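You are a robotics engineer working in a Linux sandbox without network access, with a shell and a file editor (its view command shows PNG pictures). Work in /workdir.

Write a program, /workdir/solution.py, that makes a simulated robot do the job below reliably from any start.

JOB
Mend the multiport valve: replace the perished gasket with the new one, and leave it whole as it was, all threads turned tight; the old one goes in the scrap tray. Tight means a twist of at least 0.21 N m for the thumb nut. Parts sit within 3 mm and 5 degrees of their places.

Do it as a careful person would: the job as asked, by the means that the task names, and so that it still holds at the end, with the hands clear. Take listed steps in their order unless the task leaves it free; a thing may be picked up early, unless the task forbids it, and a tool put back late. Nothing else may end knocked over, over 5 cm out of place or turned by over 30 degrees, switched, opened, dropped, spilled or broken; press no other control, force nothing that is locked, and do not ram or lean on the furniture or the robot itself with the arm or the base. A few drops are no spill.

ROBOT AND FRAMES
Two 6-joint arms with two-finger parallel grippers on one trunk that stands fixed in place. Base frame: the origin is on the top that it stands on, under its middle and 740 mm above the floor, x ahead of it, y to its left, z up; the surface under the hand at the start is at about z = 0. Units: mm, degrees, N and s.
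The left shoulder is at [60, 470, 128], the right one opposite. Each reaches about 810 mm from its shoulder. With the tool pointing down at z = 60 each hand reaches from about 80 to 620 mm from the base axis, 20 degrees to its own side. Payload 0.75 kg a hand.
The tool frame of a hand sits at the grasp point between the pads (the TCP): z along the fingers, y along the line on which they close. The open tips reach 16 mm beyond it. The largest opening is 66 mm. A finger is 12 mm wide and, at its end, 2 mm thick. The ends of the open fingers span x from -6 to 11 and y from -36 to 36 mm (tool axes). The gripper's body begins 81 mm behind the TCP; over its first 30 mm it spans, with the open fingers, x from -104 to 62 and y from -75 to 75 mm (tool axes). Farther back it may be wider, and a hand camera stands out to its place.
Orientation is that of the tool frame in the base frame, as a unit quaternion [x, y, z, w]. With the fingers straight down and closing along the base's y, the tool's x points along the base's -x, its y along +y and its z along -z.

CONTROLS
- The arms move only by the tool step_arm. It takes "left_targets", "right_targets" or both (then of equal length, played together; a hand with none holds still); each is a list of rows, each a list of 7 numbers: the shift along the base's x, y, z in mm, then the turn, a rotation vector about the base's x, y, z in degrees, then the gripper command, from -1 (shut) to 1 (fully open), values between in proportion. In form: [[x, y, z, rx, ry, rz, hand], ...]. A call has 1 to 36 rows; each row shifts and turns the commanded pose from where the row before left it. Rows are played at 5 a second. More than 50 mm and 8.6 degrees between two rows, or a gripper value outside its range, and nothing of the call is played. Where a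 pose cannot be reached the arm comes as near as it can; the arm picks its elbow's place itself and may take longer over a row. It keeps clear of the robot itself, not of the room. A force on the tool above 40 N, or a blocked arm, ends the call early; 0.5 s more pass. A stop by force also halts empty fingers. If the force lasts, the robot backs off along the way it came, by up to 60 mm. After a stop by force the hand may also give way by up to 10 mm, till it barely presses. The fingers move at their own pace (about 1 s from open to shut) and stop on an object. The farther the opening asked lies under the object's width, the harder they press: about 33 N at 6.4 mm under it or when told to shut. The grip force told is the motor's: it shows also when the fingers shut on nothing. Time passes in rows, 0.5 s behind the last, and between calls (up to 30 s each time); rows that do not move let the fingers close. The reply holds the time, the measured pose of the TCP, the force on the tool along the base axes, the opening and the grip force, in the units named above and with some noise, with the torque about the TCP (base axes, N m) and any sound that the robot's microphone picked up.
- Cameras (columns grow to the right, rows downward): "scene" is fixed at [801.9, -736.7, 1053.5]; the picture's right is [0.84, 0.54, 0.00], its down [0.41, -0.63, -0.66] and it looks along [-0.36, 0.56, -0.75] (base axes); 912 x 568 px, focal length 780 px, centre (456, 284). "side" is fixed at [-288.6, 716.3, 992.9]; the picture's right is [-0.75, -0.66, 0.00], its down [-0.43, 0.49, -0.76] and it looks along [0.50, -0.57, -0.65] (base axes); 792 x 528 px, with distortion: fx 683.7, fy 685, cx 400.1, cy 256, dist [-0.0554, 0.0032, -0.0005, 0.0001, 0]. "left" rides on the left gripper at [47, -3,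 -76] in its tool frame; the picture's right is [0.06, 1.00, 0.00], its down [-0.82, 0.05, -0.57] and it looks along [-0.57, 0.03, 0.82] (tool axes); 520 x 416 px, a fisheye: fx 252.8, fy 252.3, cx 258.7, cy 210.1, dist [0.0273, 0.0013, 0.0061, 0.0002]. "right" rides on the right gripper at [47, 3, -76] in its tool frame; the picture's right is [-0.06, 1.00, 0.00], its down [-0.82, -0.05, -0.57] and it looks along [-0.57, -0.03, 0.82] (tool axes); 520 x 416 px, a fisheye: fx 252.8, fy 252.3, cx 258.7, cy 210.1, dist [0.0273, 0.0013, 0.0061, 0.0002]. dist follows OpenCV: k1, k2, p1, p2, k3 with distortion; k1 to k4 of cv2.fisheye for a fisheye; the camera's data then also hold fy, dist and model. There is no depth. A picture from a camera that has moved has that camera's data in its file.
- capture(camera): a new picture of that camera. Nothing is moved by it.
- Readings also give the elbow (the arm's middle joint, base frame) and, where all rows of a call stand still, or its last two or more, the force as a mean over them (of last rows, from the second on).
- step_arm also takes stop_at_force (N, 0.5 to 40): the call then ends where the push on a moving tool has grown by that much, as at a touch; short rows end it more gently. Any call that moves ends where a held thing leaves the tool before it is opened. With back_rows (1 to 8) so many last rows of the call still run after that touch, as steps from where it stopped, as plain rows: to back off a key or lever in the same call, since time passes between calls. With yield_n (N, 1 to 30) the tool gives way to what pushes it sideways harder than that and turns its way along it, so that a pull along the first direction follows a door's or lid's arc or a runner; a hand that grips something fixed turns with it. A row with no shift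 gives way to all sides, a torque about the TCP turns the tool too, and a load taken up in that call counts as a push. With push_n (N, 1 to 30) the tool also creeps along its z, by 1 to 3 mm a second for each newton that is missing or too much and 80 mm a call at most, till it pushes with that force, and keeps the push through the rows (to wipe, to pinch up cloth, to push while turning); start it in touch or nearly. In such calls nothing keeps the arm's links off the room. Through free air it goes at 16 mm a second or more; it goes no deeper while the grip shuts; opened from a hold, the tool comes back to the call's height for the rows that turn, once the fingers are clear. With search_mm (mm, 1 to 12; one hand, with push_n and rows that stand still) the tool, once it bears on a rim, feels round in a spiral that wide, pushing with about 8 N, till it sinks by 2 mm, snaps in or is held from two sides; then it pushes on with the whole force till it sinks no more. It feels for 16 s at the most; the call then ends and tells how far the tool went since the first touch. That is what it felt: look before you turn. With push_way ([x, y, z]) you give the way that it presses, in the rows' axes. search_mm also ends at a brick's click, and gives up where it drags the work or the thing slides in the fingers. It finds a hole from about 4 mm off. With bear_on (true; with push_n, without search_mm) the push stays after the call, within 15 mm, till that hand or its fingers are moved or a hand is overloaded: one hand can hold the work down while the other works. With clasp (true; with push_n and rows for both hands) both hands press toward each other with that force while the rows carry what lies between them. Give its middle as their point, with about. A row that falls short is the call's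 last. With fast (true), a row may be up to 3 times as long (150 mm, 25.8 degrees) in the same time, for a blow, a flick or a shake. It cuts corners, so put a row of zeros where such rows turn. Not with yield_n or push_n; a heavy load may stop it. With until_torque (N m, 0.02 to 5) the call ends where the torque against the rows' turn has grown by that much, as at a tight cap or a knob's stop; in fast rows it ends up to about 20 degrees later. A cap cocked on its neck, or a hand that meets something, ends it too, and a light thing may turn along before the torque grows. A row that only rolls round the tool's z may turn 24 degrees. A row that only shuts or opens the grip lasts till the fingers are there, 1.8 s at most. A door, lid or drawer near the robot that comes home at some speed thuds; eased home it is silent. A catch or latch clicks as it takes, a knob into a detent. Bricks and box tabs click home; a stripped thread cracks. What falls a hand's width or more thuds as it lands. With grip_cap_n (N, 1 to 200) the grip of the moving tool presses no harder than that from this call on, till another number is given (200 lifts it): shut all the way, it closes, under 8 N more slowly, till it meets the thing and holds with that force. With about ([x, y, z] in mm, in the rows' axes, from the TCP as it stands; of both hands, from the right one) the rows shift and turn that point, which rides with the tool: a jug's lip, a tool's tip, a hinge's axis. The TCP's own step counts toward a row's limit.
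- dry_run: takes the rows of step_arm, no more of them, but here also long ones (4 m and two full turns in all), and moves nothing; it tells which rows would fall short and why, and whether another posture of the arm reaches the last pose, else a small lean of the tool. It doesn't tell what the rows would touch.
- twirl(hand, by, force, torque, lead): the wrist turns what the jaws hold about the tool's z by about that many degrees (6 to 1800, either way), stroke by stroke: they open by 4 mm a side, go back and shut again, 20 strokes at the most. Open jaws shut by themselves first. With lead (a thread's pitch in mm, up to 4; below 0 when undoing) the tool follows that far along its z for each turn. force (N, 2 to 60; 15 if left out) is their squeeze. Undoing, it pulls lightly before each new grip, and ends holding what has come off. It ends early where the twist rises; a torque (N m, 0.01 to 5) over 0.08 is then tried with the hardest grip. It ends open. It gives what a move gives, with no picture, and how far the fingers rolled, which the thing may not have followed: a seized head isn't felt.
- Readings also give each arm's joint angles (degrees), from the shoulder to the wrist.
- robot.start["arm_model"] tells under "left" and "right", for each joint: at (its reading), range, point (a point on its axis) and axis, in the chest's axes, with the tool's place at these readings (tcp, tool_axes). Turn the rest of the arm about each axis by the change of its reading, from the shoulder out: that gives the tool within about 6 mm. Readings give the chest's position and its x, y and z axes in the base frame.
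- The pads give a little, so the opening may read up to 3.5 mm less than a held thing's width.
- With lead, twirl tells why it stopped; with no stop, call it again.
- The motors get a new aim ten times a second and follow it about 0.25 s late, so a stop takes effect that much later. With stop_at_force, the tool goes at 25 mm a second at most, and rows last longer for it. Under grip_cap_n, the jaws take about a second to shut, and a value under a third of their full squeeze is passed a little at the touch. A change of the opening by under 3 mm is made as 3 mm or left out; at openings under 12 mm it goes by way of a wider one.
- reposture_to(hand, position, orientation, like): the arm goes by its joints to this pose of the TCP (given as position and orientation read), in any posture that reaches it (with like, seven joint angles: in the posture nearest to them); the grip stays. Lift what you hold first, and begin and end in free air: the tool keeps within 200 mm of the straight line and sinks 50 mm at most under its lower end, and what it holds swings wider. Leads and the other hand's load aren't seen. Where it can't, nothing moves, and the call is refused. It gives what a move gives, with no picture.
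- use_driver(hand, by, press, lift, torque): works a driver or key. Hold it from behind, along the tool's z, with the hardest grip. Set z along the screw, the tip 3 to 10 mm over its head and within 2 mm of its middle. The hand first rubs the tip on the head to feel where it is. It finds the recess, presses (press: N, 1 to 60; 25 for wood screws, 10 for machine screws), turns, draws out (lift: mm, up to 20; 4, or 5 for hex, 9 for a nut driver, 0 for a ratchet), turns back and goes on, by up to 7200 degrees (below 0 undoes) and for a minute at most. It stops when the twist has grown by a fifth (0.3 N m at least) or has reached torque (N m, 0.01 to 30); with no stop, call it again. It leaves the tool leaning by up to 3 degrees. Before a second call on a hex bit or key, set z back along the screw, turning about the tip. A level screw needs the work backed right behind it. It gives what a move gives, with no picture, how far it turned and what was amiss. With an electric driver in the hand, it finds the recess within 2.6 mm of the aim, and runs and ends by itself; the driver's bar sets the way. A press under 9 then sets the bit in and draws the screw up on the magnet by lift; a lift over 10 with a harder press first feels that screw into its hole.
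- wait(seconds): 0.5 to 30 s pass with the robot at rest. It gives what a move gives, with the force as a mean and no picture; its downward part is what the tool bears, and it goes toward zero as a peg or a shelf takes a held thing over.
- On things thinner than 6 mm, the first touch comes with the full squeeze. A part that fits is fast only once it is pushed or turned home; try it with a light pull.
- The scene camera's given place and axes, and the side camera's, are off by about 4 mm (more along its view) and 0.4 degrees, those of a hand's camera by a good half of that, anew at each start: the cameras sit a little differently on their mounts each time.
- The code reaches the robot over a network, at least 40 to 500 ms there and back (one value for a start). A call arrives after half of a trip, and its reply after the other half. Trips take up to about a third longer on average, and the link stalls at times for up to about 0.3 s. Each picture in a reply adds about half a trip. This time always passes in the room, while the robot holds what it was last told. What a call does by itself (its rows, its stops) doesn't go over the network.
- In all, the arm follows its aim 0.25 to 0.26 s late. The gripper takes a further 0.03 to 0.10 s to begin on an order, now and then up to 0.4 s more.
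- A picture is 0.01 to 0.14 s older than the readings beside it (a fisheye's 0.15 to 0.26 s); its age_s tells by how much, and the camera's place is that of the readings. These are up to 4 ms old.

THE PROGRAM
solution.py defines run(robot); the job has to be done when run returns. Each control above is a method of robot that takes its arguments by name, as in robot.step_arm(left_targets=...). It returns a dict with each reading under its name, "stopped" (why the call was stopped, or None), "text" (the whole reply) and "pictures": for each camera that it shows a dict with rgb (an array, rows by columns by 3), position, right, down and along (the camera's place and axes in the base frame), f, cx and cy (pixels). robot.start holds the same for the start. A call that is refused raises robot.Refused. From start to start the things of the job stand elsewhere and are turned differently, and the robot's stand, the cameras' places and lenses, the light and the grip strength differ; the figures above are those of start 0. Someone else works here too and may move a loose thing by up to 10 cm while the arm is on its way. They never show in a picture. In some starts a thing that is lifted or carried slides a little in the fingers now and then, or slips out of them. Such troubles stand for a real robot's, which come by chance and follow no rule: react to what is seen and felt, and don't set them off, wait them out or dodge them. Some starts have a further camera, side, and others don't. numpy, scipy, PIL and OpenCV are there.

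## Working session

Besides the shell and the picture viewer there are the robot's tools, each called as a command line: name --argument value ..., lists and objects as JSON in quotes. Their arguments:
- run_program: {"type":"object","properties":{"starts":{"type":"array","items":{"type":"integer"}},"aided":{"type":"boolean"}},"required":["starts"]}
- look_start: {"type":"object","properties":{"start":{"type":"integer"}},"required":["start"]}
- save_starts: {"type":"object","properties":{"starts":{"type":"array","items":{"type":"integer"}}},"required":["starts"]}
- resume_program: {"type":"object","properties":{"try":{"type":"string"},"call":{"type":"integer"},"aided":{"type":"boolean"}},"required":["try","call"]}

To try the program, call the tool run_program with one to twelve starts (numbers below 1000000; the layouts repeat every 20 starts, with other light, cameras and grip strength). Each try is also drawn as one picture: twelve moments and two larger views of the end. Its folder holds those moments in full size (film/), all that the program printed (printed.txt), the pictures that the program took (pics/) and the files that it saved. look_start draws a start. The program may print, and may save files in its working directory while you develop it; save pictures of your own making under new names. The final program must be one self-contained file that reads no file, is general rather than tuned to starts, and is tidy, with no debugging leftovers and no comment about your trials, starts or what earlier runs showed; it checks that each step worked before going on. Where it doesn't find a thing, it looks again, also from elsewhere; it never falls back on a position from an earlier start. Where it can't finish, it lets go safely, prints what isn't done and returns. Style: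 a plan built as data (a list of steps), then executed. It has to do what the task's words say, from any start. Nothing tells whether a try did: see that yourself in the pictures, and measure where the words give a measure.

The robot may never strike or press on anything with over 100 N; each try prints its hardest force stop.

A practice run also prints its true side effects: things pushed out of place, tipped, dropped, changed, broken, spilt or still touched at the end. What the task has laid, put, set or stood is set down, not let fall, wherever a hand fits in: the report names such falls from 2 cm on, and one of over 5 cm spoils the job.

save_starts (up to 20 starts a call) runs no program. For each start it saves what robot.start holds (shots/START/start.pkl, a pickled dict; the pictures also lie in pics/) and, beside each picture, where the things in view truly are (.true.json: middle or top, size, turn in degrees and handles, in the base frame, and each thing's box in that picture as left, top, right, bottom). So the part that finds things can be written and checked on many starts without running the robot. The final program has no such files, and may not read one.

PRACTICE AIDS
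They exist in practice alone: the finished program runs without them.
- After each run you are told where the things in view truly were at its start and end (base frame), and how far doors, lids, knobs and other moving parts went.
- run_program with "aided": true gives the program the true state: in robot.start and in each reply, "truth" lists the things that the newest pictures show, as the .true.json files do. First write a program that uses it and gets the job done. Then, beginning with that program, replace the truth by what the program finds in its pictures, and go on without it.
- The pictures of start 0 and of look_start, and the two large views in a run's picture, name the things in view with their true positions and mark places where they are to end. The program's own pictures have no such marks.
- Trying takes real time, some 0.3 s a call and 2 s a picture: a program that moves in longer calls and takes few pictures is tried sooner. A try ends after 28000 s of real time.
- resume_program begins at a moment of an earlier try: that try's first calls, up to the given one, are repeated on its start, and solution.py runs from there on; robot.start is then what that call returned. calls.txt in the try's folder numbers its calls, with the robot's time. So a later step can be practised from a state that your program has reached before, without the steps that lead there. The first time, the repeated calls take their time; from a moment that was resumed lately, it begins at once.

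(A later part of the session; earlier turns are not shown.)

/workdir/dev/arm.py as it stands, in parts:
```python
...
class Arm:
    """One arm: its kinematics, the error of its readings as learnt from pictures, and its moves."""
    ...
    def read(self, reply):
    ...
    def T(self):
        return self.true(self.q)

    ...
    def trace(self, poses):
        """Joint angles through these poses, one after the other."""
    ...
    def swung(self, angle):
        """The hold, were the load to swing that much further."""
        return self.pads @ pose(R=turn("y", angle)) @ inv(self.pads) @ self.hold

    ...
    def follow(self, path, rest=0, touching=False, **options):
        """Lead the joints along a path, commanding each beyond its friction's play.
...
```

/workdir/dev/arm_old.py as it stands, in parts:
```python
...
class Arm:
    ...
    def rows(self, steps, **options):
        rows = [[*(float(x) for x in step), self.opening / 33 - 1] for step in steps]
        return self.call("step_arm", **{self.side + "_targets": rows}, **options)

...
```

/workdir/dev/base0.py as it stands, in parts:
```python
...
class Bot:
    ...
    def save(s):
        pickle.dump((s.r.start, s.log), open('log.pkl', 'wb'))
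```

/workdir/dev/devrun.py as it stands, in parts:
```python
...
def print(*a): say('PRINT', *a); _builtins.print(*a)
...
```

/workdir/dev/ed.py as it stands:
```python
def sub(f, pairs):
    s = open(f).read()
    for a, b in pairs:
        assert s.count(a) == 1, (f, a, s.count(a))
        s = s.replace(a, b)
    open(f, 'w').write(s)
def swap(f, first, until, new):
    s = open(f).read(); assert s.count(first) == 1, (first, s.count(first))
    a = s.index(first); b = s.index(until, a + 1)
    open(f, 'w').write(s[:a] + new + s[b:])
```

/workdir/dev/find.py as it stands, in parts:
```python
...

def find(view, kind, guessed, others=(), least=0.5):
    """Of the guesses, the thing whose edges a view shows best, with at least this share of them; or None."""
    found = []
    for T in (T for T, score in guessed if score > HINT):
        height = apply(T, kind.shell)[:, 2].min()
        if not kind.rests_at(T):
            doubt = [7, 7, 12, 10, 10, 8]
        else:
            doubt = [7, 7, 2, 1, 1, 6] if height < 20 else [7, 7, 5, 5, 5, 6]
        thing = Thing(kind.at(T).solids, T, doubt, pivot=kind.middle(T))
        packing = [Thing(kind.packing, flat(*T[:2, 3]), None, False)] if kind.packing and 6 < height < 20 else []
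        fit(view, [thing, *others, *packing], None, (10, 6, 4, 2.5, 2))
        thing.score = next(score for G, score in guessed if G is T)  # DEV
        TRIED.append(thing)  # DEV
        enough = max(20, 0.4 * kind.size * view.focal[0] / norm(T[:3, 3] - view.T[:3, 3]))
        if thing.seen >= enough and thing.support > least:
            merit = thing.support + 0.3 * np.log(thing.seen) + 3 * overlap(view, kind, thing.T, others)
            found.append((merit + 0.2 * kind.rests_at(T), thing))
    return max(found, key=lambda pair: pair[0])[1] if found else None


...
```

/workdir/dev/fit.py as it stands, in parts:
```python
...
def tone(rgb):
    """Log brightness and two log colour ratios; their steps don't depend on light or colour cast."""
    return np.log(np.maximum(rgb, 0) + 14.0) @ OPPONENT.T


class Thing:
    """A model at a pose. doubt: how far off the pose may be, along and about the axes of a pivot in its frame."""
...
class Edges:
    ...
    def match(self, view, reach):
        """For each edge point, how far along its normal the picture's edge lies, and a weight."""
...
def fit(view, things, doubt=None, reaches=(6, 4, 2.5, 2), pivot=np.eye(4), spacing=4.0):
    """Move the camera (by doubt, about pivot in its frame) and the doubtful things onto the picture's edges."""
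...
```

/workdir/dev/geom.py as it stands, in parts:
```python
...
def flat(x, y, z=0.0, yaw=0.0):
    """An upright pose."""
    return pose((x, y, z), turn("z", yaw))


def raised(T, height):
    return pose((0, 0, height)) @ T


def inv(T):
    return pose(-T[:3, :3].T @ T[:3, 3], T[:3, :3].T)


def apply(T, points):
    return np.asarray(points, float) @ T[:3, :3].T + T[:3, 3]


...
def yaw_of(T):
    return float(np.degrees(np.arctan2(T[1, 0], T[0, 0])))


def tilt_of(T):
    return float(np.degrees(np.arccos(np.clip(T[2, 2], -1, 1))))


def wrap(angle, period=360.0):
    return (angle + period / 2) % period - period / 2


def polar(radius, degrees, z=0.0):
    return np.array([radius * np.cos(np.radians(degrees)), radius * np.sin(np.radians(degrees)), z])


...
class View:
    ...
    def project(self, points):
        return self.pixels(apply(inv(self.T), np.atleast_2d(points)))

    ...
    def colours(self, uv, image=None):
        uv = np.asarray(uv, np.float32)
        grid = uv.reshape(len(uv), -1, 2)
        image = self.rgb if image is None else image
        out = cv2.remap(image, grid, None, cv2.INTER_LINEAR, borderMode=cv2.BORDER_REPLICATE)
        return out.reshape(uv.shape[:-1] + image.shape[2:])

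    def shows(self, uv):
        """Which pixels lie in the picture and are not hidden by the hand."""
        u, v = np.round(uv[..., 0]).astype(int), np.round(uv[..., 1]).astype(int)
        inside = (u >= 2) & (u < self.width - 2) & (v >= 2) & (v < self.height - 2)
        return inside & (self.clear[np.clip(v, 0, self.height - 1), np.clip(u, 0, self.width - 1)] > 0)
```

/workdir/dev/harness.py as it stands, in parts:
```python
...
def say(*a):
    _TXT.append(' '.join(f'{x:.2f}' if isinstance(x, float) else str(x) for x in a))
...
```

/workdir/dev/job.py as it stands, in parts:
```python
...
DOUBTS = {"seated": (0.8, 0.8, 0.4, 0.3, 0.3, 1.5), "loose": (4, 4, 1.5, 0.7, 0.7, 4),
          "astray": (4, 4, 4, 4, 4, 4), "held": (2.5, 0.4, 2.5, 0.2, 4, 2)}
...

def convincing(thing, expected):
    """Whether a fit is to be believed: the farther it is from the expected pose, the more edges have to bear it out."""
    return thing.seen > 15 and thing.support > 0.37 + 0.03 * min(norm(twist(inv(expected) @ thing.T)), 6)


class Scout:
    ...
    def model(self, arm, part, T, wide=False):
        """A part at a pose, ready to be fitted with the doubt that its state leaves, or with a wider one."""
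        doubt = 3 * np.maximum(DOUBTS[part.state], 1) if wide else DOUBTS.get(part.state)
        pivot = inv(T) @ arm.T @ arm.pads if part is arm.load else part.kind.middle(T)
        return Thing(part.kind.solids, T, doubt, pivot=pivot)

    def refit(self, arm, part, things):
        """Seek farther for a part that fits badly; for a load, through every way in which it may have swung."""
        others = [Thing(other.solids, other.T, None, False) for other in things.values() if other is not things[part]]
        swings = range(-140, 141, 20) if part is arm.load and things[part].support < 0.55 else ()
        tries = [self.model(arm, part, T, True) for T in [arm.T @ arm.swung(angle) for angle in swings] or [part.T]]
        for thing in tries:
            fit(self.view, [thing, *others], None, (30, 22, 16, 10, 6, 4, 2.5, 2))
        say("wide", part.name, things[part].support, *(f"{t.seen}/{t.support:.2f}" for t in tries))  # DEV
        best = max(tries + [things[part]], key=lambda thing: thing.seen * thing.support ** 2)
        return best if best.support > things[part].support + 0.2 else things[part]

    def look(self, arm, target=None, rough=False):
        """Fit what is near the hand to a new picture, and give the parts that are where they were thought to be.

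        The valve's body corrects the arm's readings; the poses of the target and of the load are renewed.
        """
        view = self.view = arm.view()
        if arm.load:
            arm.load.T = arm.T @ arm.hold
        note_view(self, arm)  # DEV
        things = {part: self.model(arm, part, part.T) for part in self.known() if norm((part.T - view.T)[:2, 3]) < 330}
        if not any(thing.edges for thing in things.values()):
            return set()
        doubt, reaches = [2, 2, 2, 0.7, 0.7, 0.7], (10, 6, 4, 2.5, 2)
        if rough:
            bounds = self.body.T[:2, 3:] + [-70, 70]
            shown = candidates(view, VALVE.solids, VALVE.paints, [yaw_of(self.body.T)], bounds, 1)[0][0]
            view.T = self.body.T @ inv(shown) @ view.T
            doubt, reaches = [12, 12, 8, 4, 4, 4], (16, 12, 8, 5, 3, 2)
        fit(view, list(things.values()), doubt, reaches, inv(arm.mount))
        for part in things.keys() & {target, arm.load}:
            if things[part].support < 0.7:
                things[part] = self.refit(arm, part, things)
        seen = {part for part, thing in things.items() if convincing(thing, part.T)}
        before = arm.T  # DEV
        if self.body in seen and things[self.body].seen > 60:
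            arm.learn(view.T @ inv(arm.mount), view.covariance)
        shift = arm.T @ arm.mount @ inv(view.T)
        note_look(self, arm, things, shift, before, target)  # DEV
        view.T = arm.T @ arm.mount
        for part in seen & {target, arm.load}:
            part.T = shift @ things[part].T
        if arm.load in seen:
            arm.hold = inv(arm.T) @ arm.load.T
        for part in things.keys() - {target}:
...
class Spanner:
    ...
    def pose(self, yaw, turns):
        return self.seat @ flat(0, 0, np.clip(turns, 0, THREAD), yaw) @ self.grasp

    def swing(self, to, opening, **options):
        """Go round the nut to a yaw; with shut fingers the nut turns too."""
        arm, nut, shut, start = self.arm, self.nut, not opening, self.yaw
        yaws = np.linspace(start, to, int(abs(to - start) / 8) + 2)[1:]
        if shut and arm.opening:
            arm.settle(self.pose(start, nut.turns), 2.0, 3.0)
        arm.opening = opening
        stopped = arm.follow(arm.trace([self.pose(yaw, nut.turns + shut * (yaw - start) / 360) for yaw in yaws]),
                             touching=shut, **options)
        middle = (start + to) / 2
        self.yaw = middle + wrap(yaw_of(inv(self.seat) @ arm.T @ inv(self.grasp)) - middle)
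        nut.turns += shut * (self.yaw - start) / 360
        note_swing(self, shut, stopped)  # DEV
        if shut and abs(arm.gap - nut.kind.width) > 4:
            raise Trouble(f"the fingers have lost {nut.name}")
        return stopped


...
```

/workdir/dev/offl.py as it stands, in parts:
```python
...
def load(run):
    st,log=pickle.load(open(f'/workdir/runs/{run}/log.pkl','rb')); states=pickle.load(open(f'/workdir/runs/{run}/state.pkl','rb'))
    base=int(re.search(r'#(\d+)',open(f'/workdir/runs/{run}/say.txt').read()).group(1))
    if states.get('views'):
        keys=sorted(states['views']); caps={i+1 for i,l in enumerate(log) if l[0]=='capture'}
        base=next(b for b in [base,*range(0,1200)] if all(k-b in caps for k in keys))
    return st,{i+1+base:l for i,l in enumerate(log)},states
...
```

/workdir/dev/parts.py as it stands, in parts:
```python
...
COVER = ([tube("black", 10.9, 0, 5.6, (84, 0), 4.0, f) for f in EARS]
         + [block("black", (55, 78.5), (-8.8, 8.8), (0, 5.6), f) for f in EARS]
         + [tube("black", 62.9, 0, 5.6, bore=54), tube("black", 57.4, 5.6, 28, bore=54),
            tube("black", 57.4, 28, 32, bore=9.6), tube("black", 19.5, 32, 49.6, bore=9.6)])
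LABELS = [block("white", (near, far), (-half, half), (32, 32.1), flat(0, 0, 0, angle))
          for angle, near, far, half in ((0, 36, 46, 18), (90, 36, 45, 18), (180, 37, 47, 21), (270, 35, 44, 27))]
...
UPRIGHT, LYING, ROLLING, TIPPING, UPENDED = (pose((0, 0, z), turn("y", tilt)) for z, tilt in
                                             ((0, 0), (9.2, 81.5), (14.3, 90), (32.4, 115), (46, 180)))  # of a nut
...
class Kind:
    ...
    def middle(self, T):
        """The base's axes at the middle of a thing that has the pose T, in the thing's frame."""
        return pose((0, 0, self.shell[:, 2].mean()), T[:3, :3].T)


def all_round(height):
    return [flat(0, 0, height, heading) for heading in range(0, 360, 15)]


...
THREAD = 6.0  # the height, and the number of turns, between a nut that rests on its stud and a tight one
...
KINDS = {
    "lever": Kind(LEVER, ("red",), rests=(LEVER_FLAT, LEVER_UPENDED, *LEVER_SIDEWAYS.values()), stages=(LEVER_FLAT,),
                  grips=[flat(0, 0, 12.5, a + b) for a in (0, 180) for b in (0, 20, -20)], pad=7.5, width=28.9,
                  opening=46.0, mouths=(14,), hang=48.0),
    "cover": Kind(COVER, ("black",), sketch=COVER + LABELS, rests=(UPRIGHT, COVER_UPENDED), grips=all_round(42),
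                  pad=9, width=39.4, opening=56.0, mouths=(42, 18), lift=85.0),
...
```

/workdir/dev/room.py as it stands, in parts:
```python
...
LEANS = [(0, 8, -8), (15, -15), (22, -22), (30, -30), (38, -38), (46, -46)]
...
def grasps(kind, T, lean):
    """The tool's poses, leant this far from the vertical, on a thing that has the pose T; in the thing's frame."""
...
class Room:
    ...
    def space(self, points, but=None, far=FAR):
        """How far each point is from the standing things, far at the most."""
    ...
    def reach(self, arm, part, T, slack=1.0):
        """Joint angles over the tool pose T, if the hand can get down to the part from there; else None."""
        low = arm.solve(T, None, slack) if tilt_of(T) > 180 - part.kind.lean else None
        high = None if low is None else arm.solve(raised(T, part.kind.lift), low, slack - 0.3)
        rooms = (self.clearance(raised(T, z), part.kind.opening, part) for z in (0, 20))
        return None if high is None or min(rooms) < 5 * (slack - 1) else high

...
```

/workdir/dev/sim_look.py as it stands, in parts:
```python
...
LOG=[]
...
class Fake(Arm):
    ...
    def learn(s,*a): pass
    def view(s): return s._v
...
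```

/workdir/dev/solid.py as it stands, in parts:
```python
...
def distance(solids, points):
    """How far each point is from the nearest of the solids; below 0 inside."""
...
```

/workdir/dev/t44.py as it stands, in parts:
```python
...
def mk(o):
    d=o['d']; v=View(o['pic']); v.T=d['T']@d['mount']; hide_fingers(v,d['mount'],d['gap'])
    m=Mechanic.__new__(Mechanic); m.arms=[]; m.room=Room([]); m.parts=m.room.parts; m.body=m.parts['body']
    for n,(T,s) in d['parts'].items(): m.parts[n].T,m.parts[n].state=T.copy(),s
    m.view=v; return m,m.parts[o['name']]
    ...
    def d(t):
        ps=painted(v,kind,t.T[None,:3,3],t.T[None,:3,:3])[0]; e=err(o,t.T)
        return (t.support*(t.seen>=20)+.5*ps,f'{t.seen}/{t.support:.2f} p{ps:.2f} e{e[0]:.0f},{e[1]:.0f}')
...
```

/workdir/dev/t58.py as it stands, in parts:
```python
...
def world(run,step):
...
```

```bash
cd /workdir/dev; python3 - <<'E'
from ed import *
sub('find.py',[('''def find(view, kind, guessed''','''def turn_by_labels(view, T):
    """How much farther than at the pose T the cover is turned, going by its white labels."""
    ring = np.array([polar(radius, angle, 32.05) for radius in range(34, 50, 2) for angle in range(360)])
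    uv, labels = view.project(apply(T, ring)), (distance(LABELS, ring) < 0).reshape(-1, 360)
    shown, light = view.shows(uv), tone(view.colours(uv))[:, 0]
    light = shown * (light - light @ shown / max(shown.sum(), 1))
    return max(sorted(range(-40, 41), key=abs), key=lambda angle: np.roll(labels, angle, 1).ravel() @ light)


def find(view, kind, guessed''')])
sub('job.py',[('''    def refit(self, arm, part, things):
        """Seek farther for a part that fits badly; for a load, through every way in which it may have swung."""
        others = [Thing(other.solids, other.T, None, False) for other in things.values() if other is not things[part]]
        swings = range(-140, 141, 20) if part is arm.load and things[part].support < 0.55 else ()
        tries = [self.model(arm, part, T, True) for T in [arm.T @ arm.swung(angle) for angle in swings] or [part.T]]
        for thing in tries:
            fit(self.view, [thing, *others], None, (30, 22, 16, 10, 6, 4, 2.5, 2))
        say("wide", part.name, things[part].support, *(f"{t.seen}/{t.support:.2f}" for t in tries))  # DEV
        best = max(tries + [things[part]], key=lambda thing: thing.seen * thing.support ** 2)
        return best if best.support > things[part].support + 0.2 else things[part]
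''','''    def refit(self, arm, part, things):
        """Seek farther for a part that fits badly; for a load, through every way in which it may have swung.

        The cover's round outline fits at any turn, so it is fitted again as its labels suggest.
        """
        best = things[part]
        others = [Thing(other.solids, other.T, None, False) for other in things.values() if other is not best]
        if best.support < 0.7:
            swings = range(-140, 141, 20) if part is arm.load and best.support < 0.55 else ()
            tries = [self.model(arm, part, T, True) for T in [arm.T @ arm.swung(angle) for angle in swings] or [part.T]]
            for thing in tries:
                fit(self.view, [thing, *others], None, (30, 22, 16, 10, 6, 4, 2.5, 2))
            say("wide", part.name, best.support, *(f"{t.seen}/{t.support:.2f}" for t in tries))  # DEV
            thing = max(best, *tries, key=merit)
            best = thing if thing.support > best.support + 0.2 else best
        if part.name == "cover" and tilt_of(best.T) < 60 and abs(angle := turn_by_labels(self.view, best.T)) > 1:
            thing = self.model(arm, part, best.T @ flat(0, 0, 0, angle))
            fit(self.view, [thing, *others])
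            say("labels", angle, merit(best), merit(thing), wrap(yaw_of(thing.T) - yaw_of(best.T)))  # DEV
            best = thing if merit(thing) > 0.95 * merit(best) else best
        return best
'''),('''        for part in things.keys() & {target, arm.load}:
            if things[part].support < 0.7:
                things[part] = self.refit(arm, part, things)
''','''        covariance = view.covariance
        for part in things.keys() & {target, arm.load}:
            things[part] = self.refit(arm, part, things)
'''),('arm.learn(view.T @ inv(arm.mount), view.covariance)','arm.learn(view.T @ inv(arm.mount), covariance)'),
('''def convincing(''','''def merit(thing):
    return thing.seen * thing.support ** 2


def convincing(''')])
E
grep -n "covariance" geom.py hand.py fit.py
cat > t67.py <<'E'
from sim_look import *
from t44 import mk
def one(o):
    out=[]
    for dy in (0,7,-14,25):
        m,p=mk(o); d=o['d']; a=Fake.__new__(Fake); a.T,a.mount,a.gap,a._v,a.load=d['T'],d['mount'],d['gap'],m.view,None
        p.T=p.T@flat(0,0,0,dy)
        if d['load']: a.load=m.parts[d['load']]; a.hold=inv(a.T)@a.load.T; a.grasp=inv(a.hold)
        m.spot=lambda *a: None; m.suspect=lambda *a: None
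        LOG.clear(); seen=m.look(a,p); out.append((p in seen,wrap(yaw_of(p.T)-o['ty']),[l for l in LOG if l.startswith('labels')]))
    return o['run'],o['c'],d['load'],out
if __name__=='__main__':
    from multiprocessing import Pool
    cs=pickle.load(open('/tmp/c65.pkl','rb')); cs=[o for i,o in enumerate(cs) if i%7==3 or abs(wrap(o['y']-o['ty']))>3]
    R=Pool(2).map(one,cs,1)
    for k in range(4): print(k,np.mean([r[3][k][0] for r in R]),np.percentile([r[3][k][1] for r in R if r[3][k][0]],[0,2,10,50,90,98,100]))
    n=0
    for r in R:
        if any(x[0] and abs(x[1])>2.2 for x in r[3]) or not r[3][0][0]:
            n+=1
            if n<20: print(r[0],r[1],r[2],[(x[0],round(x[1],1),x[2]) for x in r[3] if abs(x[1])>2.2 or not x[0]][:2])
E
time OMP_NUM_THREADS=1 python3 t67.py
```

```text
fit.py:132:    view.covariance = np.linalg.inv(info)[:6, :6]
0 0.9555555555555556 [-2.2 -0.6 -0.4 -0.   0.4  0.8  4.2]
1 0.95 [-1.  -0.6 -0.4 -0.   0.5  3.8 10.3]
2 0.9388888888888889 [-14.5  -0.7  -0.4  -0.    0.4   0.7   0.8]
3 0.9388888888888889 [-0.8 -0.6 -0.4 -0.   0.4  0.7  0.8]
041_start87 402 cover [(True, -2.2, [])]
043_start20 678 None [(False, 2.1, ['labels -4 0.40 0.06 -1.25']), (False, 9.1, ['labels -6 0.49 0.02 -3.06'])]
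043_start23 549 None [(True, 4.2, ['labels -5 47.84 23.74 -4.28'])]
043_start23 733 cover [(False, 0.4, []), (False, 7.4, [])]
043_start26 647 None [(True, 4.2, ['labels -3 16.02 0.43 -1.92']), (True, 10.3, ['labels -9 7.76 0.74 -8.67'])]
043_start26 649 None [(False, 4.2, ['labels -3 0.90 0.01 2.29']), (False, 11.1, ['labels -10 0.58 0.00 -4.15'])]
043_start26 870 None [(True, 4.9, ['labels -4 20.80 0.00 -5.07']), (False, -14.1, ['labels 14 2.78 0.01 12.97'])]
043_start31 688 None [(False, -1.5, ['labels 2 1.24 0.01 -0.89']), (False, 5.6, ['labels 2 4.87 0.00 -0.13'])]
043_start33 538 cover [(False, -0.7, []), (False, 6.3, ['labels 40 1.46 0.22 49.86'])]
043_start33 750 None [(False, -0.2, []), (False, 6.7, ['labels -4 0.71 0.67 5.48'])]
043_start35 653 None [(False, 0.2, []), (False, 7.1, [])]
043_start35 810 None [(True, 3.1, ['labels -3 119.31 51.32 -3.07']), (True, -14.5, ['labels 14 70.27 50.40 14.53'])]
043_start37 565 cover [(True, 7.8, ['labels -8 23.88 13.08 -7.98']), (False, -13.7, ['labels 14 11.30 14.50 14.07'])]
043_start37 775 None [(False, -0.5, []), (False, 6.5, ['labels -5 0.01 0.00 -6.90'])]
real	4m48.054s
user	9m8.645s
sys	0m3.292s
```

```bash
cd /workdir; grep -n "step 1[5-9]" runs/046_start114/say.txt; awk '/step 16/,0' runs/046_start114/say.txt | head -60 | cut -c1-250; grep -n "def note_swing" -A12 dev/devrun.py
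```

```text
304:==== step 15 screw ('nut 1',) #433 t=1084 real 703 cpu 82
330:==== step 16 fit_in ('nut 2',) #474 t=1270 real 778 cpu 84
355:==== step 17 screw ('nut 2',) #506 t=1320 real 802 cpu 88
377:PRINT Not done from step 17
==== step 16 fit_in ('nut 2',) #474 t=1270 real 778 cpu 84
#476 t=1276 look right arm [0. 0. 0. 0. 0. 0.] lever:15/0.72 nut 2:61/0.83 nut 3:57/0.81 tray:25/0.77
       nut 2 moved [ 3.3  0.7  0.9 -0.3 -0.1 -0.3] at [ 419.1 -413.6    0.6] y1 t0.7 true [410, -414, 23] y-93 t0 err [9.3 0.4 0.6]
#482 t=1285 took nut 2 right T [ 421.9 -413.    45.3] head 1 lean 1 q [ 10.  10. 114.  -1.  57.   7.] gap 27.40
pull 6 [ 1.1 -1.6  8. ] -3.90
#485 t=1289 look right arm [0. 0. 0. 0. 0. 0.] lever:29/0.87 nut 2:52/0.81 nut 3:55/0.78 tray:23/0.89
       nut 2 moved [ 0.1 -0.1 -0.3 -0.  -0.2 -0.3] at [ 420.7 -415.5   41.3] y-0 t0.6 true [411, -416, 64] y-94 t1 err [9.8 0.6 0.3]
#487 t=1296 look right arm [-0.1  0.1 -0.2 -0.  -0.  -0. ] cover:151/0.91 rotor:48/0.86 nut 1:66/0.85 nut 2:43/0.78 body:119/0.89
       nut 2 moved [ 0.6  0.  -1.4 -0.1 -0.5 -0.1] at [211.3  25.9 130.4] y76 t1.4 true [205, 28, 154] y-15 t2 err [ 6.1 -2.7 -0.6]
#489 t=1299 look right arm [ 0.2  0.1  0.  -0.   0.  -0. ] cover:164/0.89 rotor:34/0.84 nut 1:35/0.96 nut 2:48/0.84 body:101/0.79
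       nut 2 moved [-0.2  0.1 -0.1  0.   0.1  0. ] at [208.7  24.3  92.6] y75 t0.4 true [203, 27, 116] y-15 t0 err [ 5.8 -2.6 -0.4]
#494 t=1306    sink 6.4 [1.6 0.7 7.4] F [0.6, 0.4, 0.2]
#495 t=1308    sink 4.2 [-0.   0.5  3.2] F [2.0, 7.0, 3.0]
#496 t=1309    sink 2.1 [-0.6  0.   2.5] F [-1.6, -3.6, 0.6]
#497 t=1310    sink 0.0 [0.4 0.6 1.9] F [0.7, 2.4, 3.2]
#498 t=1311    sink 0.1 [ 0.3 -0.1 -0.1] F [-1.1, -2.5, 2.5]
#499 t=1312    sink -1.6 [ 0.3  0.  -0. ] F [5.0, 14.2, 5.4]
#500 t=1313    sink -3.3 [ 0.4  0.1 -0.2] F [1.2, 0.6, 6.9]
#501 t=1315    sink -5.0 [ 0.4  0.2 -0.1] F [3.5, 7.3, 13.3]
#502 t=1315 look right arm [ 0.2  0.1  0.  -0.   0.  -0. ] cover:172/0.89 rotor:27/0.63 nut 1:35/0.96 nut 2:52/0.82 body:101/0.74
       nut 2 moved [-0.3  0.  -0.1 -0.   0.2 -0.1] at [210.2  23.6  86.8] y76 t0.3 true [204, 26, 110] y-15 t0 err [ 6.2 -2.5 -0.2]
held misfit nut 2 0.29 -0.20 0.32 0.00
#506 t=1320 look right arm [-0.1 -0.1 -0.1  0.  -0.   0. ] cover:135/0.92 rotor:48/0.84 nut 1:66/0.90 nut 2:59/0.88 body:107/0.99
       nut 2 moved [-0.5 -0.2  0.4 -0.1 -0.   0. ] at [210.3  23.1  87.1] y75 t0.4 true [205, 26, 110] y-14 t0 err [ 5.2 -2.9  0.1]
misfit nut 2 0.68 0.07 0.38 0.00 False
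==== step 17 screw ('nut 2',) #506 t=1320 real 802 cpu 88
#508 t=1323 look right arm [-0.1  0.  -0.1  0.  -0.  -0. ] cover:148/0.92 rotor:50/0.86 nut 1:68/0.86 nut 2:64/0.91 body:106/0.98
       nut 2 moved [-0.6 -0.5 -0.   0.   0.  -0. ] at [210.3  23.   87. ] y75 t0.0 true [205, 26, 110] y-14 t0 err [ 5.3 -2.9 -0. ]
#510 t=1330    swing open yaw 600 turns 6.00 tq -0.04 off [-2.5  0.2 -0.8  0.1 -0.2  0. ] gap 42.20 F [-1.3, -6.0, -0.9] 
#513 t=1343    swing shut yaw 270 turns 5.08 tq -0.02 off [ 1.6 -0.  -5.4 -0.5  0.2  0. ] gap 27.70 F [2.3, 8.2, 1.1] 
#515 t=1353    swing open yaw 600 turns 5.08 tq 0.00 off [-0.9 -1.9  2.1 -0.1  0.2  0. ] gap 41.80 F [2.9, 7.4, 1.7] 
#519 t=1367    swing shut yaw 270 turns 4.17 tq -0.00 off [ 0.5  1.   2.8  0.7 -0.1  0. ] gap 0.00 F [0.3, -1.7, 0.3] 
PRINT screw nut 2: the fingers have lost nut 2
wide nut 2 0.00 6/0.05
#524 t=1379 look right arm [ 0.  -0.2 -0.1 -0.   0.1  0. ] cover:134/0.84 rotor:49/0.88 nut 1:68/0.88 nut 2:1/0.00 body:107/0.99
       nut 2 moved [-0.2  0.1 -0.  -0.  -0.   0. ] at [210.1  22.9  86.9] y75 t0.0 true [324, -50, 104] y-8 t0 err [-113.8   72.9    5.9]
PRINT screw nut 2: nut 2 is not on its stud
#530 t=1395 look left arm [ 0.1 -0.1  0.1  0.  -0.   0. ] cover:143/0.73 rotor:31/1.00 body:142/0.75
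#532 t=1400 look left arm [-0.1 -0.8  0.4  0.2 -0.1 -0. ] cover:164/0.68 rotor:31/0.83 old gasket:43/0.22 nut 1:93/0.88 body:169/0.63
#532 t=1400 spot nut 2 none
#534 t=1405 look left arm [-0.1 -0.   0.1  0.  -0.  -0. ] cover:165/0.76 rotor:27/0.74 old gasket:95/0.79 nut 1:101/0.91 tray:72/0.84 body:169/0.55
#534 t=1405 spot nut 2 [344.3  -2.9   8.5] y169 t81 40 0.63 0.76 true [315, 3, 16] y-5 t72 err [ 7.  -1.6 -4. ]
PRINT screw nut 2: no grasp takes the nut 2 to its place
PRINT screw nut 2: no grasp takes the nut 2 to its place
PRINT screw nut 2: no grasp takes the nut 2 to its place
PRINT screw nut 2: no grasp takes the nut 2 to its place
PRINT screw nut 2: no grasp takes the nut 2 to its place
PRINT Not done from step 17
30:def note_swing(sp, shut, stopped):
31-    a = sp.arm
32-    say(_n(), f'   swing {"shut" if shut else "open"} yaw {sp.yaw:.0f} turns {sp.nut.turns:.2f} tq {-a.wrist_torque:.2f}', 'off', gap_between(a.T @ pose((0, 0, 6.5)), sp.pose(sp.yaw, sp.nut.turns) @ pose((0, 0, 6.5))), 'gap', a.gap, 'F', a.reply[a.side + '_force'], 'STOP' if stopped else '')
33-def _freeze(m):
34-    d = dict(busy=m.busy.side if m.busy else None, floor=(m.room.floor.bare.astype(np.float16), m.room.floor.paper.astype(np.float16)),
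35-             parts={n: {k: v for k, v in p.__dict__.items() if k != 'kind'} for n, p in m.parts.items()},
36-             arms=[{k: (v.name if k == 'load' and v else v) for k, v in a.__dict__.items() if k not in ('robot', 'reply')} for a in m.arms])
37-    return _copy.deepcopy(d)
38-def _thaw(robot, d):
39-    m = Mechanic.__new__(Mechanic); m.robot = robot; m.arms = []
40-    for ad in d['arms']:
41-        a = Arm.__new__(Arm); a.__dict__.update(ad); a.robot = robot; m.arms.append(a)
42-        if 'left_position' in robot.start: a.read(robot.start)
```

```bash
cd /workdir/dev; cat > t68.py <<'E'
from t67 import *
from PIL import Image
cs=pickle.load(open('/tmp/c65.pkl','rb')); ims=[]
for run,c in (('043_start35',810),('043_start23',549),('043_start26',870)):
    o=next(o for o in cs if o['run']==run and o['c']==c); m,p=mk(o); d=o['d']; v=m.view
    print(run,p.state,p.T[:3,3],yaw_of(p.T),tilt_of(p.T),o['y'],o['ty'])
    t=Thing(COVER,p.T,DOUBTS[p.state],pivot=p.kind.middle(p.T)); e=fit(v,[t],None,(10,6,4,2.5,2)); print(t.seen,t.support,t.T[:3,3])
    im=v.rgb.clip(0,255).astype(np.uint8).copy()
    for q,w in zip(e.uv,e.weight*(abs(e.miss)<1)): cv2.circle(im,tuple(int(x) for x in q),1,(0,255,0) if w>.15 else (255,0,0),-1)
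    ims.append(im)
Image.fromarray(np.hstack(ims)).save('/tmp/o.png')
E
OMP_NUM_THREADS=1 python3 t68.py
```

```text
043_start35 loose [ 560.8 -444.6    1.9] -179.97158850154065 0.0 -180 -180
198 0.8533421015175872 [ 560.4 -445.9    1.3]
043_start23 loose [ 515.8 -398.4    2. ] -45.05645776323062 2.6933543169462433 -45 -45
133 0.791934005087946 [ 515.7 -398.5    2.6]
043_start26 loose [551.  392.9  -0.4] 59.96660549243555 0.0 59 60
55 0.8333333333333334 [549.8 392.1  -1.7]
```

View /tmp/o.png

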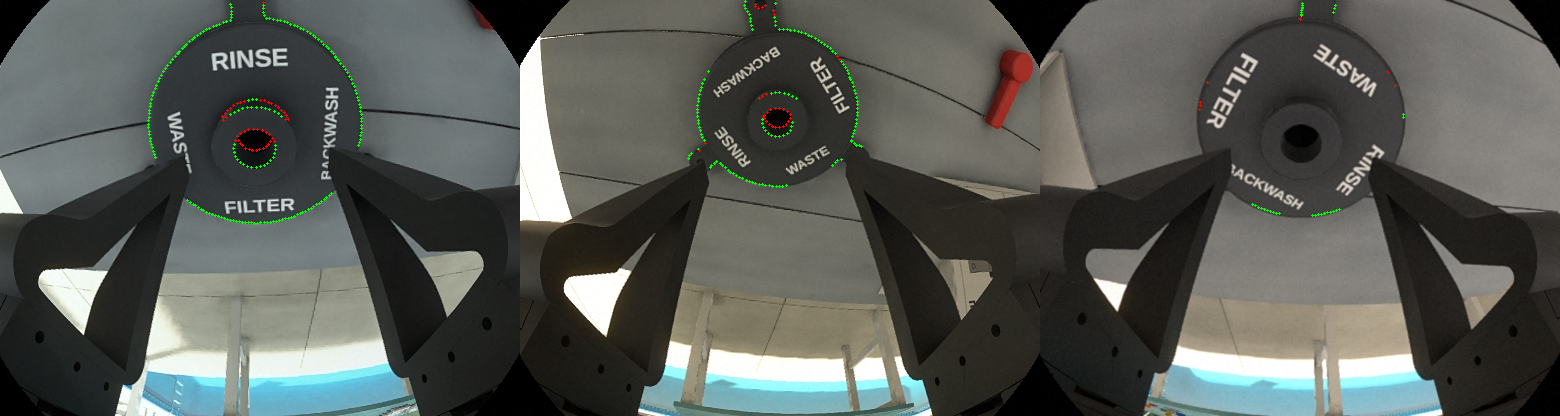

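```bash
cd /workdir/dev; python3 - <<'E'
from ed import *
sub('job.py',[('''            say("labels", angle, merit(best), merit(thing), wrap(yaw_of(thing.T) - yaw_of(best.T)))  # DEV
            best = thing if merit(thing) > 0.95 * merit(best) else best
''','''            say("labels", angle, best.support, thing.support, wrap(yaw_of(thing.T) - yaw_of(best.T)))  # DEV
            best = thing if thing.seen > 15 and thing.support > best.support - 0.05 else best
'''),('''def merit(thing):
    return thing.seen * thing.support ** 2


''',''),('thing = max(best, *tries, key=merit)','thing = max(best, *tries, key=lambda thing: thing.seen * thing.support ** 2)')])
E
cat > t69.py <<'E'
from offl import *
st,log,states=load('046_start114')
S=states[max(k for k in states if isinstance(k,int))]
ad=[a for a in S['arms'] if a['side']=='right'][0]; a=Arm.__new__(Arm); a.__dict__.update(ad)
for c in range(508,524):
    n,k,r=log[c]
    if n=='capture': print(c,'capture'); continue
    a.read(r); rows=np.array(k['right_targets'])
    tr=[t for t in (r.get('truth') or []) if 'nut' in str(t.get('name',''))]
    print(c,len(rows),rows[:,:6].sum(0),rows[-1,6].round(2),{x:y for x,y in k.items() if 'targets' not in x},'\n     T',a.T[:3,3],'q',a.q,'gap',a.gap,r['right_finger_force'],'F',r['right_force'],r['right_torque'],r.get('heard'),r['time_s'])
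E
OMP_NUM_THREADS=1 python3 t69.py
```

```text
508 capture
509 7 [ -0.9   0.8 -43.8  -0.7  -0.2   0.3] 0.27 {} 
     T [209.5  23.8 132.8] q [74.2 34.1 58.3 -2.  88.1 -2.6] gap 42.2 0.1 F [2.9, 9.6, 3.2] [-0.21, 0.09, 0.01] None 1325.5
510 22 [  2.5   2.   -3.9  -5.6   0.2 165. ] 0.27 {} 
     T [212.5  23.4 133.3] q [  73.7   34.5   57.4   -1.6   88.8 -167.9] gap 42.2 0.1 F [-1.3, -6.0, -0.9] [-0.06, 0.09, -0.04] None 1330.5
511 4 [-3.5 -1.2  8.1  0.9 -0.6 -0.2] 0.27 {} 
     T [210.1  24.1 131.1] q [  74.    34.5   57.9   -1.7   88.3 -167.7] gap 42.2 0.0 F [4.3, 13.6, 2.0] [-0.18, 0.06, 0.02] None 1332.0
512 36 [  -0.4   -0.5   -1.1    9.5    3.2 -274.8] -1.0 {'grip_cap_n': 24, 'until_torque': 0.2} 
     T [207.3  23.2 137. ] q [ 74.2  33.8  57.9  -1.5  88.7 107.3] gap 27.7 19.3 F [1.4, 7.3, 1.7] [-0.21, 0.04, -0.01] None 1340.8
513 7 [  0.8  -0.2   0.4   2.    0.4 -54.9] -1.0 {'grip_cap_n': 24, 'until_torque': 0.2} 
     T [208.3  23.5 136.9] q [ 74.2  33.6  58.3  -1.8  88.1 162.2] gap 27.7 19.6 F [2.3, 8.2, 1.1] [-0.11, -0.02, -0.02] None 1342.8
514 36 [  2.    2.1  -7.4  -9.1   0.4 267.3] 0.27 {} 
     T [211.6  25.  132.1] q [  74.    34.7   57.4   -2.1   88.5 -105. ] gap 41.8 0.1 F [1.7, 5.8, 2.5] [-0.22, 0.07, 0.01] None 1351.0
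515 8 [-0.6  0.1 -0.  -2.   0.1 62.8] 0.27 {} 
     T [210.8  25.5 129.5] q [  74.    34.7   57.9   -1.9   87.9 -167.6] gap 41.8 0.0 F [2.9, 7.4, 1.7] [-0.06, 0.03, 0.0] None 1353.2
516 4 [-1.7 -5.   7.5 -0.   0.1 -0. ] 0.27 {} 
     T [209.4  21.5 130.9] q [  74.1   34.    58.8   -1.9   88.1 -167.6] gap 41.8 0.0 F [4.2, 14.6, 1.5] [0.16, -0.04, -0.01] None 1354.7
517 4 [ 1.2  4.5 -8.1 -0.3  0.3 -0. ] 0.27 {} 
     T [208.9  23.7 134. ] q [  74.1   34.2   57.8   -1.6   88.6 -167.6] gap 41.8 0.0 F [-4.0, -12.8, -4.1] [0.18, -0.11, 0.02] None 1356.2
518 36 [   0.4   -1.9   -6.7    7.2   -3.3 -275.1] -1.0 {'grip_cap_n': 24, 'until_torque': 0.2} 
     T [208.1  21.8 126.3] q [ 74.1  34.6  58.7  -1.6  88.3 106.9] gap 0.0 0.0 F [-3.3, -10.5, -3.0] [0.13, -0.07, 0.03] None 1365.3
519 7 [  0.8  -0.2   0.4   1.6  -0.8 -54.9] -1.0 {'grip_cap_n': 24, 'until_torque': 0.2} 
     T [209.5  22.7 127.8] q [ 74.1  34.7  58.2  -1.8  88.4 161.8] gap 0.0 0.1 F [0.3, -1.7, 0.3] [-0.21, 0.12, -0.01] None 1367.4
520 1 [-1.9  0.4  5.5  0.2  0.   0.7] -1.0 {} 
     T [209.4  22.3 128.6] q [ 74.1  34.7  58.1  -1.8  88.7 162. ] gap 0.0 0.0 F [-0.1, 0.6, -0.2] [-0.2, 0.03, -0.01] None 1368.3
521 2 [0. 0. 0. 0. 0. 0.] -0.58 {'grip_cap_n': 200.0} 
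     T [209.7  22.8 128.9] q [ 74.1  34.7  58.   -1.9  88.6 161.9] gap 14.1 0.1 F [-1.9, -7.0, -3.5] [0.25, -0.02, -0.04] None 1369.6
522 10 [-1.2  1.  31.7 -0.5  0.1  0.1] -0.58 {} 
     T [206.9  22.2 165.3] q [ 74.3  34.8  50.8  -1.7  95.9 161.6] gap 14.1 0.1 F [-5.0, -15.1, -4.7] [0.22, 0.0, 0.01] None 1372.2
523 24 [  4.3  -0.9  18.8  -3.6  -1.3 164. ] 0.27 {} 
     T [210.9  23.6 173.9] q [74.  34.9 49.  -1.9 96.8 -2.8] gap 42.2 0.1 F [0.4, 1.2, -3.2] [-0.01, -0.03, -0.02] None 1379.4
```

```bash
cd /workdir; cat > dev/t70.py <<'E'
import re,glob,os,numpy as np
np.set_printoptions(suppress=True,precision=1,linewidth=200)
rows=[]
for p in sorted(glob.glob('/workdir/runs/0[34][0-9]_start*/say.txt')):
    step=None
    for l in open(p):
        m=re.match(r'==== step (\d+) (\w+)',l)
        if m: step=m.group(2); k=0
        m=re.search(r'swing (shut|open) yaw (-?\d+) turns (-?[\d.]+) tq (-?[\d.]+) off \[(.*?)\] gap ([\d.]+) F \[(.*?)\]',l)
        if m:
            if m.group(1)=='shut':
                k+=1; off=[float(x) for x in m.group(5).split()]
                rows.append((p.split('/')[3],step,k,float(m.group(3)),off,prev,[float(x) for x in m.group(7).split(',')],abs(float(m.group(2))-py)))
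            prev=[float(x) for x in m.group(5).split()]; py=float(m.group(2))
for step in ('screw','unscrew'):
    for ks in ((1,),(2,),(3,4,5,6)):
        z=np.array([r[4][2] for r in rows if r[1]==step and r[2] in ks]); s=np.array([np.hypot(*r[4][:2]) for r in rows if r[1]==step and r[2] in ks])
        print(step,ks,len(z),'z off',np.percentile(z,[0,1,5,25,50,75,95,99,100]),'side',np.percentile(s,[50,95,100]))
for r in rows:
    if r[1]=='screw' and r[2]<3 and r[4][2]<-2.6: print(r)
E
python3 dev/t70.py
```

```text
screw (1,) 125 z off [-5.4 -4.7 -2.8 -1.7 -0.2  1.   2.4  3.5  3.7] side [0.6 1.8 2.7]
screw (2,) 125 z off [-6.1 -3.3 -2.6 -1.1  0.   0.9  2.5  2.9  3.2] side [0.7 1.7 2.7]
screw (3, 4, 5, 6) 496 z off [-4.2 -3.3 -2.5 -0.9 -0.   0.9  2.3  2.9  4.9] side [0.6 1.7 3.1]
unscrew (1,) 242 z off [-4.4 -3.5 -2.8 -0.9  0.2  1.   2.4  2.9  3.2] side [0.8 1.9 2.9]
unscrew (2,) 242 z off [-3.5 -3.4 -2.6 -1.1 -0.1  0.9  2.   2.8  2.9] side [0.7 1.8 2.5]
unscrew (3, 4, 5, 6) 968 z off [-4.2 -3.3 -2.4 -0.9 -0.1  0.6  1.9  2.9  4.2] side [0.6 1.6 3. ]
('030_start10', 'screw', 1, 5.09, [-0.2, -1.1, -2.8, -0.6, 0.5, 0.0], [-1.6, 2.0, 1.9, 0.2, -0.0, -0.0], [-1.3, 0.2, 2.6], 328.0)
('030_start26', 'screw', 2, 4.17, [-1.1, 1.5, -2.8, 0.7, 0.5, -0.0], [-1.9, -1.6, 6.5, -0.7, -0.0, -0.0], [4.2, -14.4, 1.2], 330.0)
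('037_start40', 'screw', 1, 5.64, [0.2, -0.1, -2.7, -0.1, -0.0, 0.0], [0.1, 0.4, -1.9, -0.4, -0.5, -0.0], [-8.8, -15.6, -1.0], 130.0)
('037_start40', 'screw', 2, 4.22, [-1.3, 0.8, -2.8, 0.3, 0.3, 0.0], [-0.4, 0.0, 5.4, -0.4, -0.0, 0.0], [3.3, -4.0, 10.4], 320.0)
('037_start43', 'screw', 1, 5.08, [-1.0, 1.0, -3.2, 0.7, 0.6, 0.0], [-0.5, -2.2, -6.3, -0.2, 0.1, 0.0], [-1.8, 4.2, -2.0], 330.0)
('037_start43', 'screw', 2, 4.17, [-0.9, 0.9, -6.1, 0.8, 0.9, 0.0], [-1.1, -1.8, 6.7, -0.5, -0.3, -0.0], [6.5, -9.3, -0.4], 330.0)
('037_start47', 'screw', 1, 5.61, [-0.3, 0.0, -2.8, 0.0, 0.0, 0.0], [-0.0, 0.5, -2.8, -0.2, -0.2, -0.0], [-6.9, -13.6, 0.3], 140.0)
('037_start51', 'screw', 1, 5.08, [-0.3, 0.3, -3.1, 0.3, 0.1, 0.0], [-0.8, 1.1, 4.0, 0.1, -0.1, 0.0], [1.6, -4.0, 9.1], 329.0)
('046_start112', 'screw', 1, 5.08, [0.1, -0.8, -3.9, -0.7, 0.2, 0.0], [0.3, -2.2, -7.9, -0.6, 0.1, -0.0], [3.2, 7.6, -1.0], 330.0)
('046_start112', 'screw', 2, 4.17, [0.4, 0.5, -3.5, -0.1, 0.3, 0.0], [-0.1, -2.1, 7.5, 0.1, -0.2, 0.0], [-2.3, -4.6, 4.1], 329.0)
('046_start113', 'screw', 1, 5.08, [-0.2, 0.2, -4.9, 0.3, 0.2, -0.0], [-0.3, -1.5, 6.2, -0.4, -0.1, -0.0], [1.4, -1.7, 11.2], 330.0)
('046_start114', 'screw', 1, 5.08, [1.6, -0.0, -5.4, -0.5, 0.2, 0.0], [-2.5, 0.2, -0.8, 0.1, -0.2, 0.0], [2.3, 8.2, 1.1], 330.0)
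('046_start118', 'screw', 1, 5.08, [0.1, -0.6, -3.8, -0.3, -0.0, -0.0], [0.5, -0.4, 5.5, 0.4, -0.0, -0.0], [0.1, 1.2, 9.5], 330.0)
```

```bash
cd /workdir/dev; python3 - <<'E'
from ed import *
sub('job.py',[('''        """Go round the nut to a yaw; with shut fingers the nut turns too."""
''','''        """Go round the nut to a yaw; with shut fingers the nut turns too, and is pressed on till its thread holds."""
'''),('''        arm.opening = opening
        stopped = arm.follow(arm.trace([self.pose(yaw, nut.turns + shut * (yaw - start) / 360) for yaw in yaws]),
                             touching=shut, **options)
''','''        poses = [self.pose(yaw, nut.turns + shut * (yaw - start) / 360) for yaw in yaws]
        if shut and to < start and nut.turns > THREAD - 1.2:
            poses = [raised(T, (arm.T - poses[0])[2, 3] - 2.5) for T in poses]
        arm.opening = opening
        stopped = arm.follow(arm.trace(poses), touching=shut, **options)
''')])
E
cat t58.py; cat > t71.py <<'E'
from t58 import *
E
grep -n "step 17" ../runs/046_start114/say.txt; python3 - <<'E'
from PIL import Image
import glob
print(sorted(glob.glob('/workdir/runs/046_start114/*'))[:10], len(glob.glob('/workdir/runs/046_start114/pics/*')))
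print(sorted(glob.glob('/workdir/runs/046_start114/pics/*'))[-4:])
E
```

```text
# plans for righting
from sim_look import *
from arm import Arm
import room
def world(run,step):
    st,log,states=load(run); S=states[step]
    m=Mechanic.__new__(Mechanic); m.arms=[]
    for ad in S['arms']:
        a=Arm.__new__(Arm); a.__dict__.update(ad); a.load=None; m.arms.append(a)
    m.room=Room(m.arms); m.parts=m.room.parts; m.body=m.parts['body']
    m.room.floor.bare,m.room.floor.paper=(x.astype(np.float32) for x in S['floor'])
    for n,pd in S['parts'].items(): m.parts[n].__dict__.update(pd)
    return m
def chain(m,p,T):
    out=[]; p.T=T; p.state='loose'; goals=partial(m.room.spots,p,KINDS[p.name].rests[0])
    for _ in range(5):
        p.kind=KINDS[p.name].at(p.T); t0=time.time()
        if p.kind is KINDS[p.name]: return out+['OK']
        ways=m.ways(p,goals); r=next(((k,c) for k,w in enumerate(ways) for c in [m.room.choose(p,w)] if c),None)
        if r is None: return out+['NOGRASP']
        k,(arm,grasp,q)=r; lean=180-tilt_of(p.T@grasp); goal=m.room.deliver(arm,p,grasp,ways[k](arm),0.3)[0]
        out.append(f'{arm.side[0]}{k}:{lean:.0f}')
        if p.name=='cover' or goal[2,:3]@LEVER_HANGING[2,:3]>.99:
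            arm.load,arm.grasp,arm.hold=p,grasp,inv(grasp); p.state='held'
            if p.name=='cover':
                arm.hold=min((arm.swung(a) for a in range(-140,141,2)),key=lambda H:apply(p.T@grasp@H,(0,0,15))[2])
            try: poses=m.room.draw(arm); out.append(f's{arm.slant:.0f} {180-tilt_of(poses[0]):.0f} OK')
            except Trouble: out.append(f's{arm.slant:.0f} NODRAW')
            arm.load=None; return out
        p.T=goal if tilt_of(goal)>60 else flat(*goal[:2,3],0,yaw_of(goal))@LEVER_FLAT
    return out+['LONG']
def one(a):
    run,step,name,k,seed=a; m=world(run,step); p=m.parts[name]; rng=np.random.default_rng(seed); p.state='lost'
    for _ in range(200):
        T=flat(rng.uniform(150,480),rng.uniform(-400,400),0,rng.uniform(0,360))@p.kind.rests[k]
        if m.room.space(apply(T,p.kind.shell),p).min()>5: break
    t0=time.time(); r=chain(m,p,T)
    return f"{name[0]}{k}({T[0,3]:.0f},{T[1,3]:.0f}) {' '.join(r)} {time.time()-t0:.0f}s"
if __name__=='__main__':
    from multiprocessing import Pool
    jobs=[(run,step,name,k,s) for name,k,step in (('lever',1,21),) for s,run in enumerate(['041_start77','041_start79','041_start81','041_start83','041_start87','041_start82']*4)]
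    print(' | '.join(Pool(2).map(one,jobs,1)))
355:==== step 17 screw ('nut 2',) #506 t=1320 real 802 cpu 88
377:PRINT Not done from step 17
['/workdir/runs/046_start114/calls.txt', '/workdir/runs/046_start114/film', '/workdir/runs/046_start114/film.png', '/workdir/runs/046_start114/log.pkl', '/workdir/runs/046_start114/pics', '/workdir/runs/046_start114/printed.txt', '/workdir/runs/046_start114/say.txt', '/workdir/runs/046_start114/solution.py', '/workdir/runs/046_start114/state.pkl'] 180
['/workdir/runs/046_start114/pics/587_left.json', '/workdir/runs/046_start114/pics/587_left.png', '/workdir/runs/046_start114/pics/589_left.json', '/workdir/runs/046_start114/pics/589_left.png']
```

```bash
cd /workdir/dev; cat > t71.py <<'E'
from t58 import *
N=KINDS['nut 1']
ALT={'knob34':replace(N,opening=34.0),
     'shaft':replace(N,grips=all_round(17),width=11.8,opening=22.0,pad=8,stages=(LYING,)),
     'shaft2':replace(N,grips=all_round(12)+all_round(21),width=11.8,opening=19.0,pad=10,stages=(LYING,))}
def can(m,p,kind):
    p.kind=kind
    for leans in LEANS:
        for lean in leans:
            for g in grasps(kind,p.T,lean):
                if any(m.room.reach(a,p,p.T@g) is not None for a in m.arms): return True
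    return False
def one(a):
    run,step,seed=a; m=world(run,step); p=m.parts['nut 3']; rng=np.random.default_rng(seed); p.state='lost'
    for _ in range(500):
        r=rng.uniform(70,150); T=m.body.T@flat(*polar(r,rng.uniform(0,360))[:2],0,rng.uniform(0,360))@LYING@pose((0,0,-23))
        T=raised(T,-apply(T,N.shell)[:,2].min())
        for dz in (0,4.3):
            if m.room.space(apply(raised(T,dz),N.shell),p).min()>0: break
        else: continue
        T=raised(T,dz); break
    p.T=T; p.state='loose'
    return r,[can(m,p,k) for k in (N,*ALT.values())]
if __name__=='__main__':
    from multiprocessing import Pool
    jobs=[(run,16,s) for s,run in enumerate(['046_start%d'%k for k in range(112,124)]*10)]
    R=Pool(2).map(one,jobs,1)
    for lo,hi in ((70,95),(95,115),(115,135),(135,150)):
        x=np.array([c for r,c in R if lo<=r<hi]); print(lo,hi,len(x),(100*x.mean(0)).round(),100*x.any(1).mean())
E
time OMP_NUM_THREADS=1 python3 t71.py
```

```text
70 95 16 [19. 25. 12. 12.] 31.25
95 115 26 [31. 35. 15. 27.] 46.15384615384615
115 135 42 [50. 57. 48. 52.] 71.42857142857143
135 150 36 [81. 81. 75. 78.] 83.33333333333334
real	1m47.771s
user	3m19.362s
sys	0m3.424s
```

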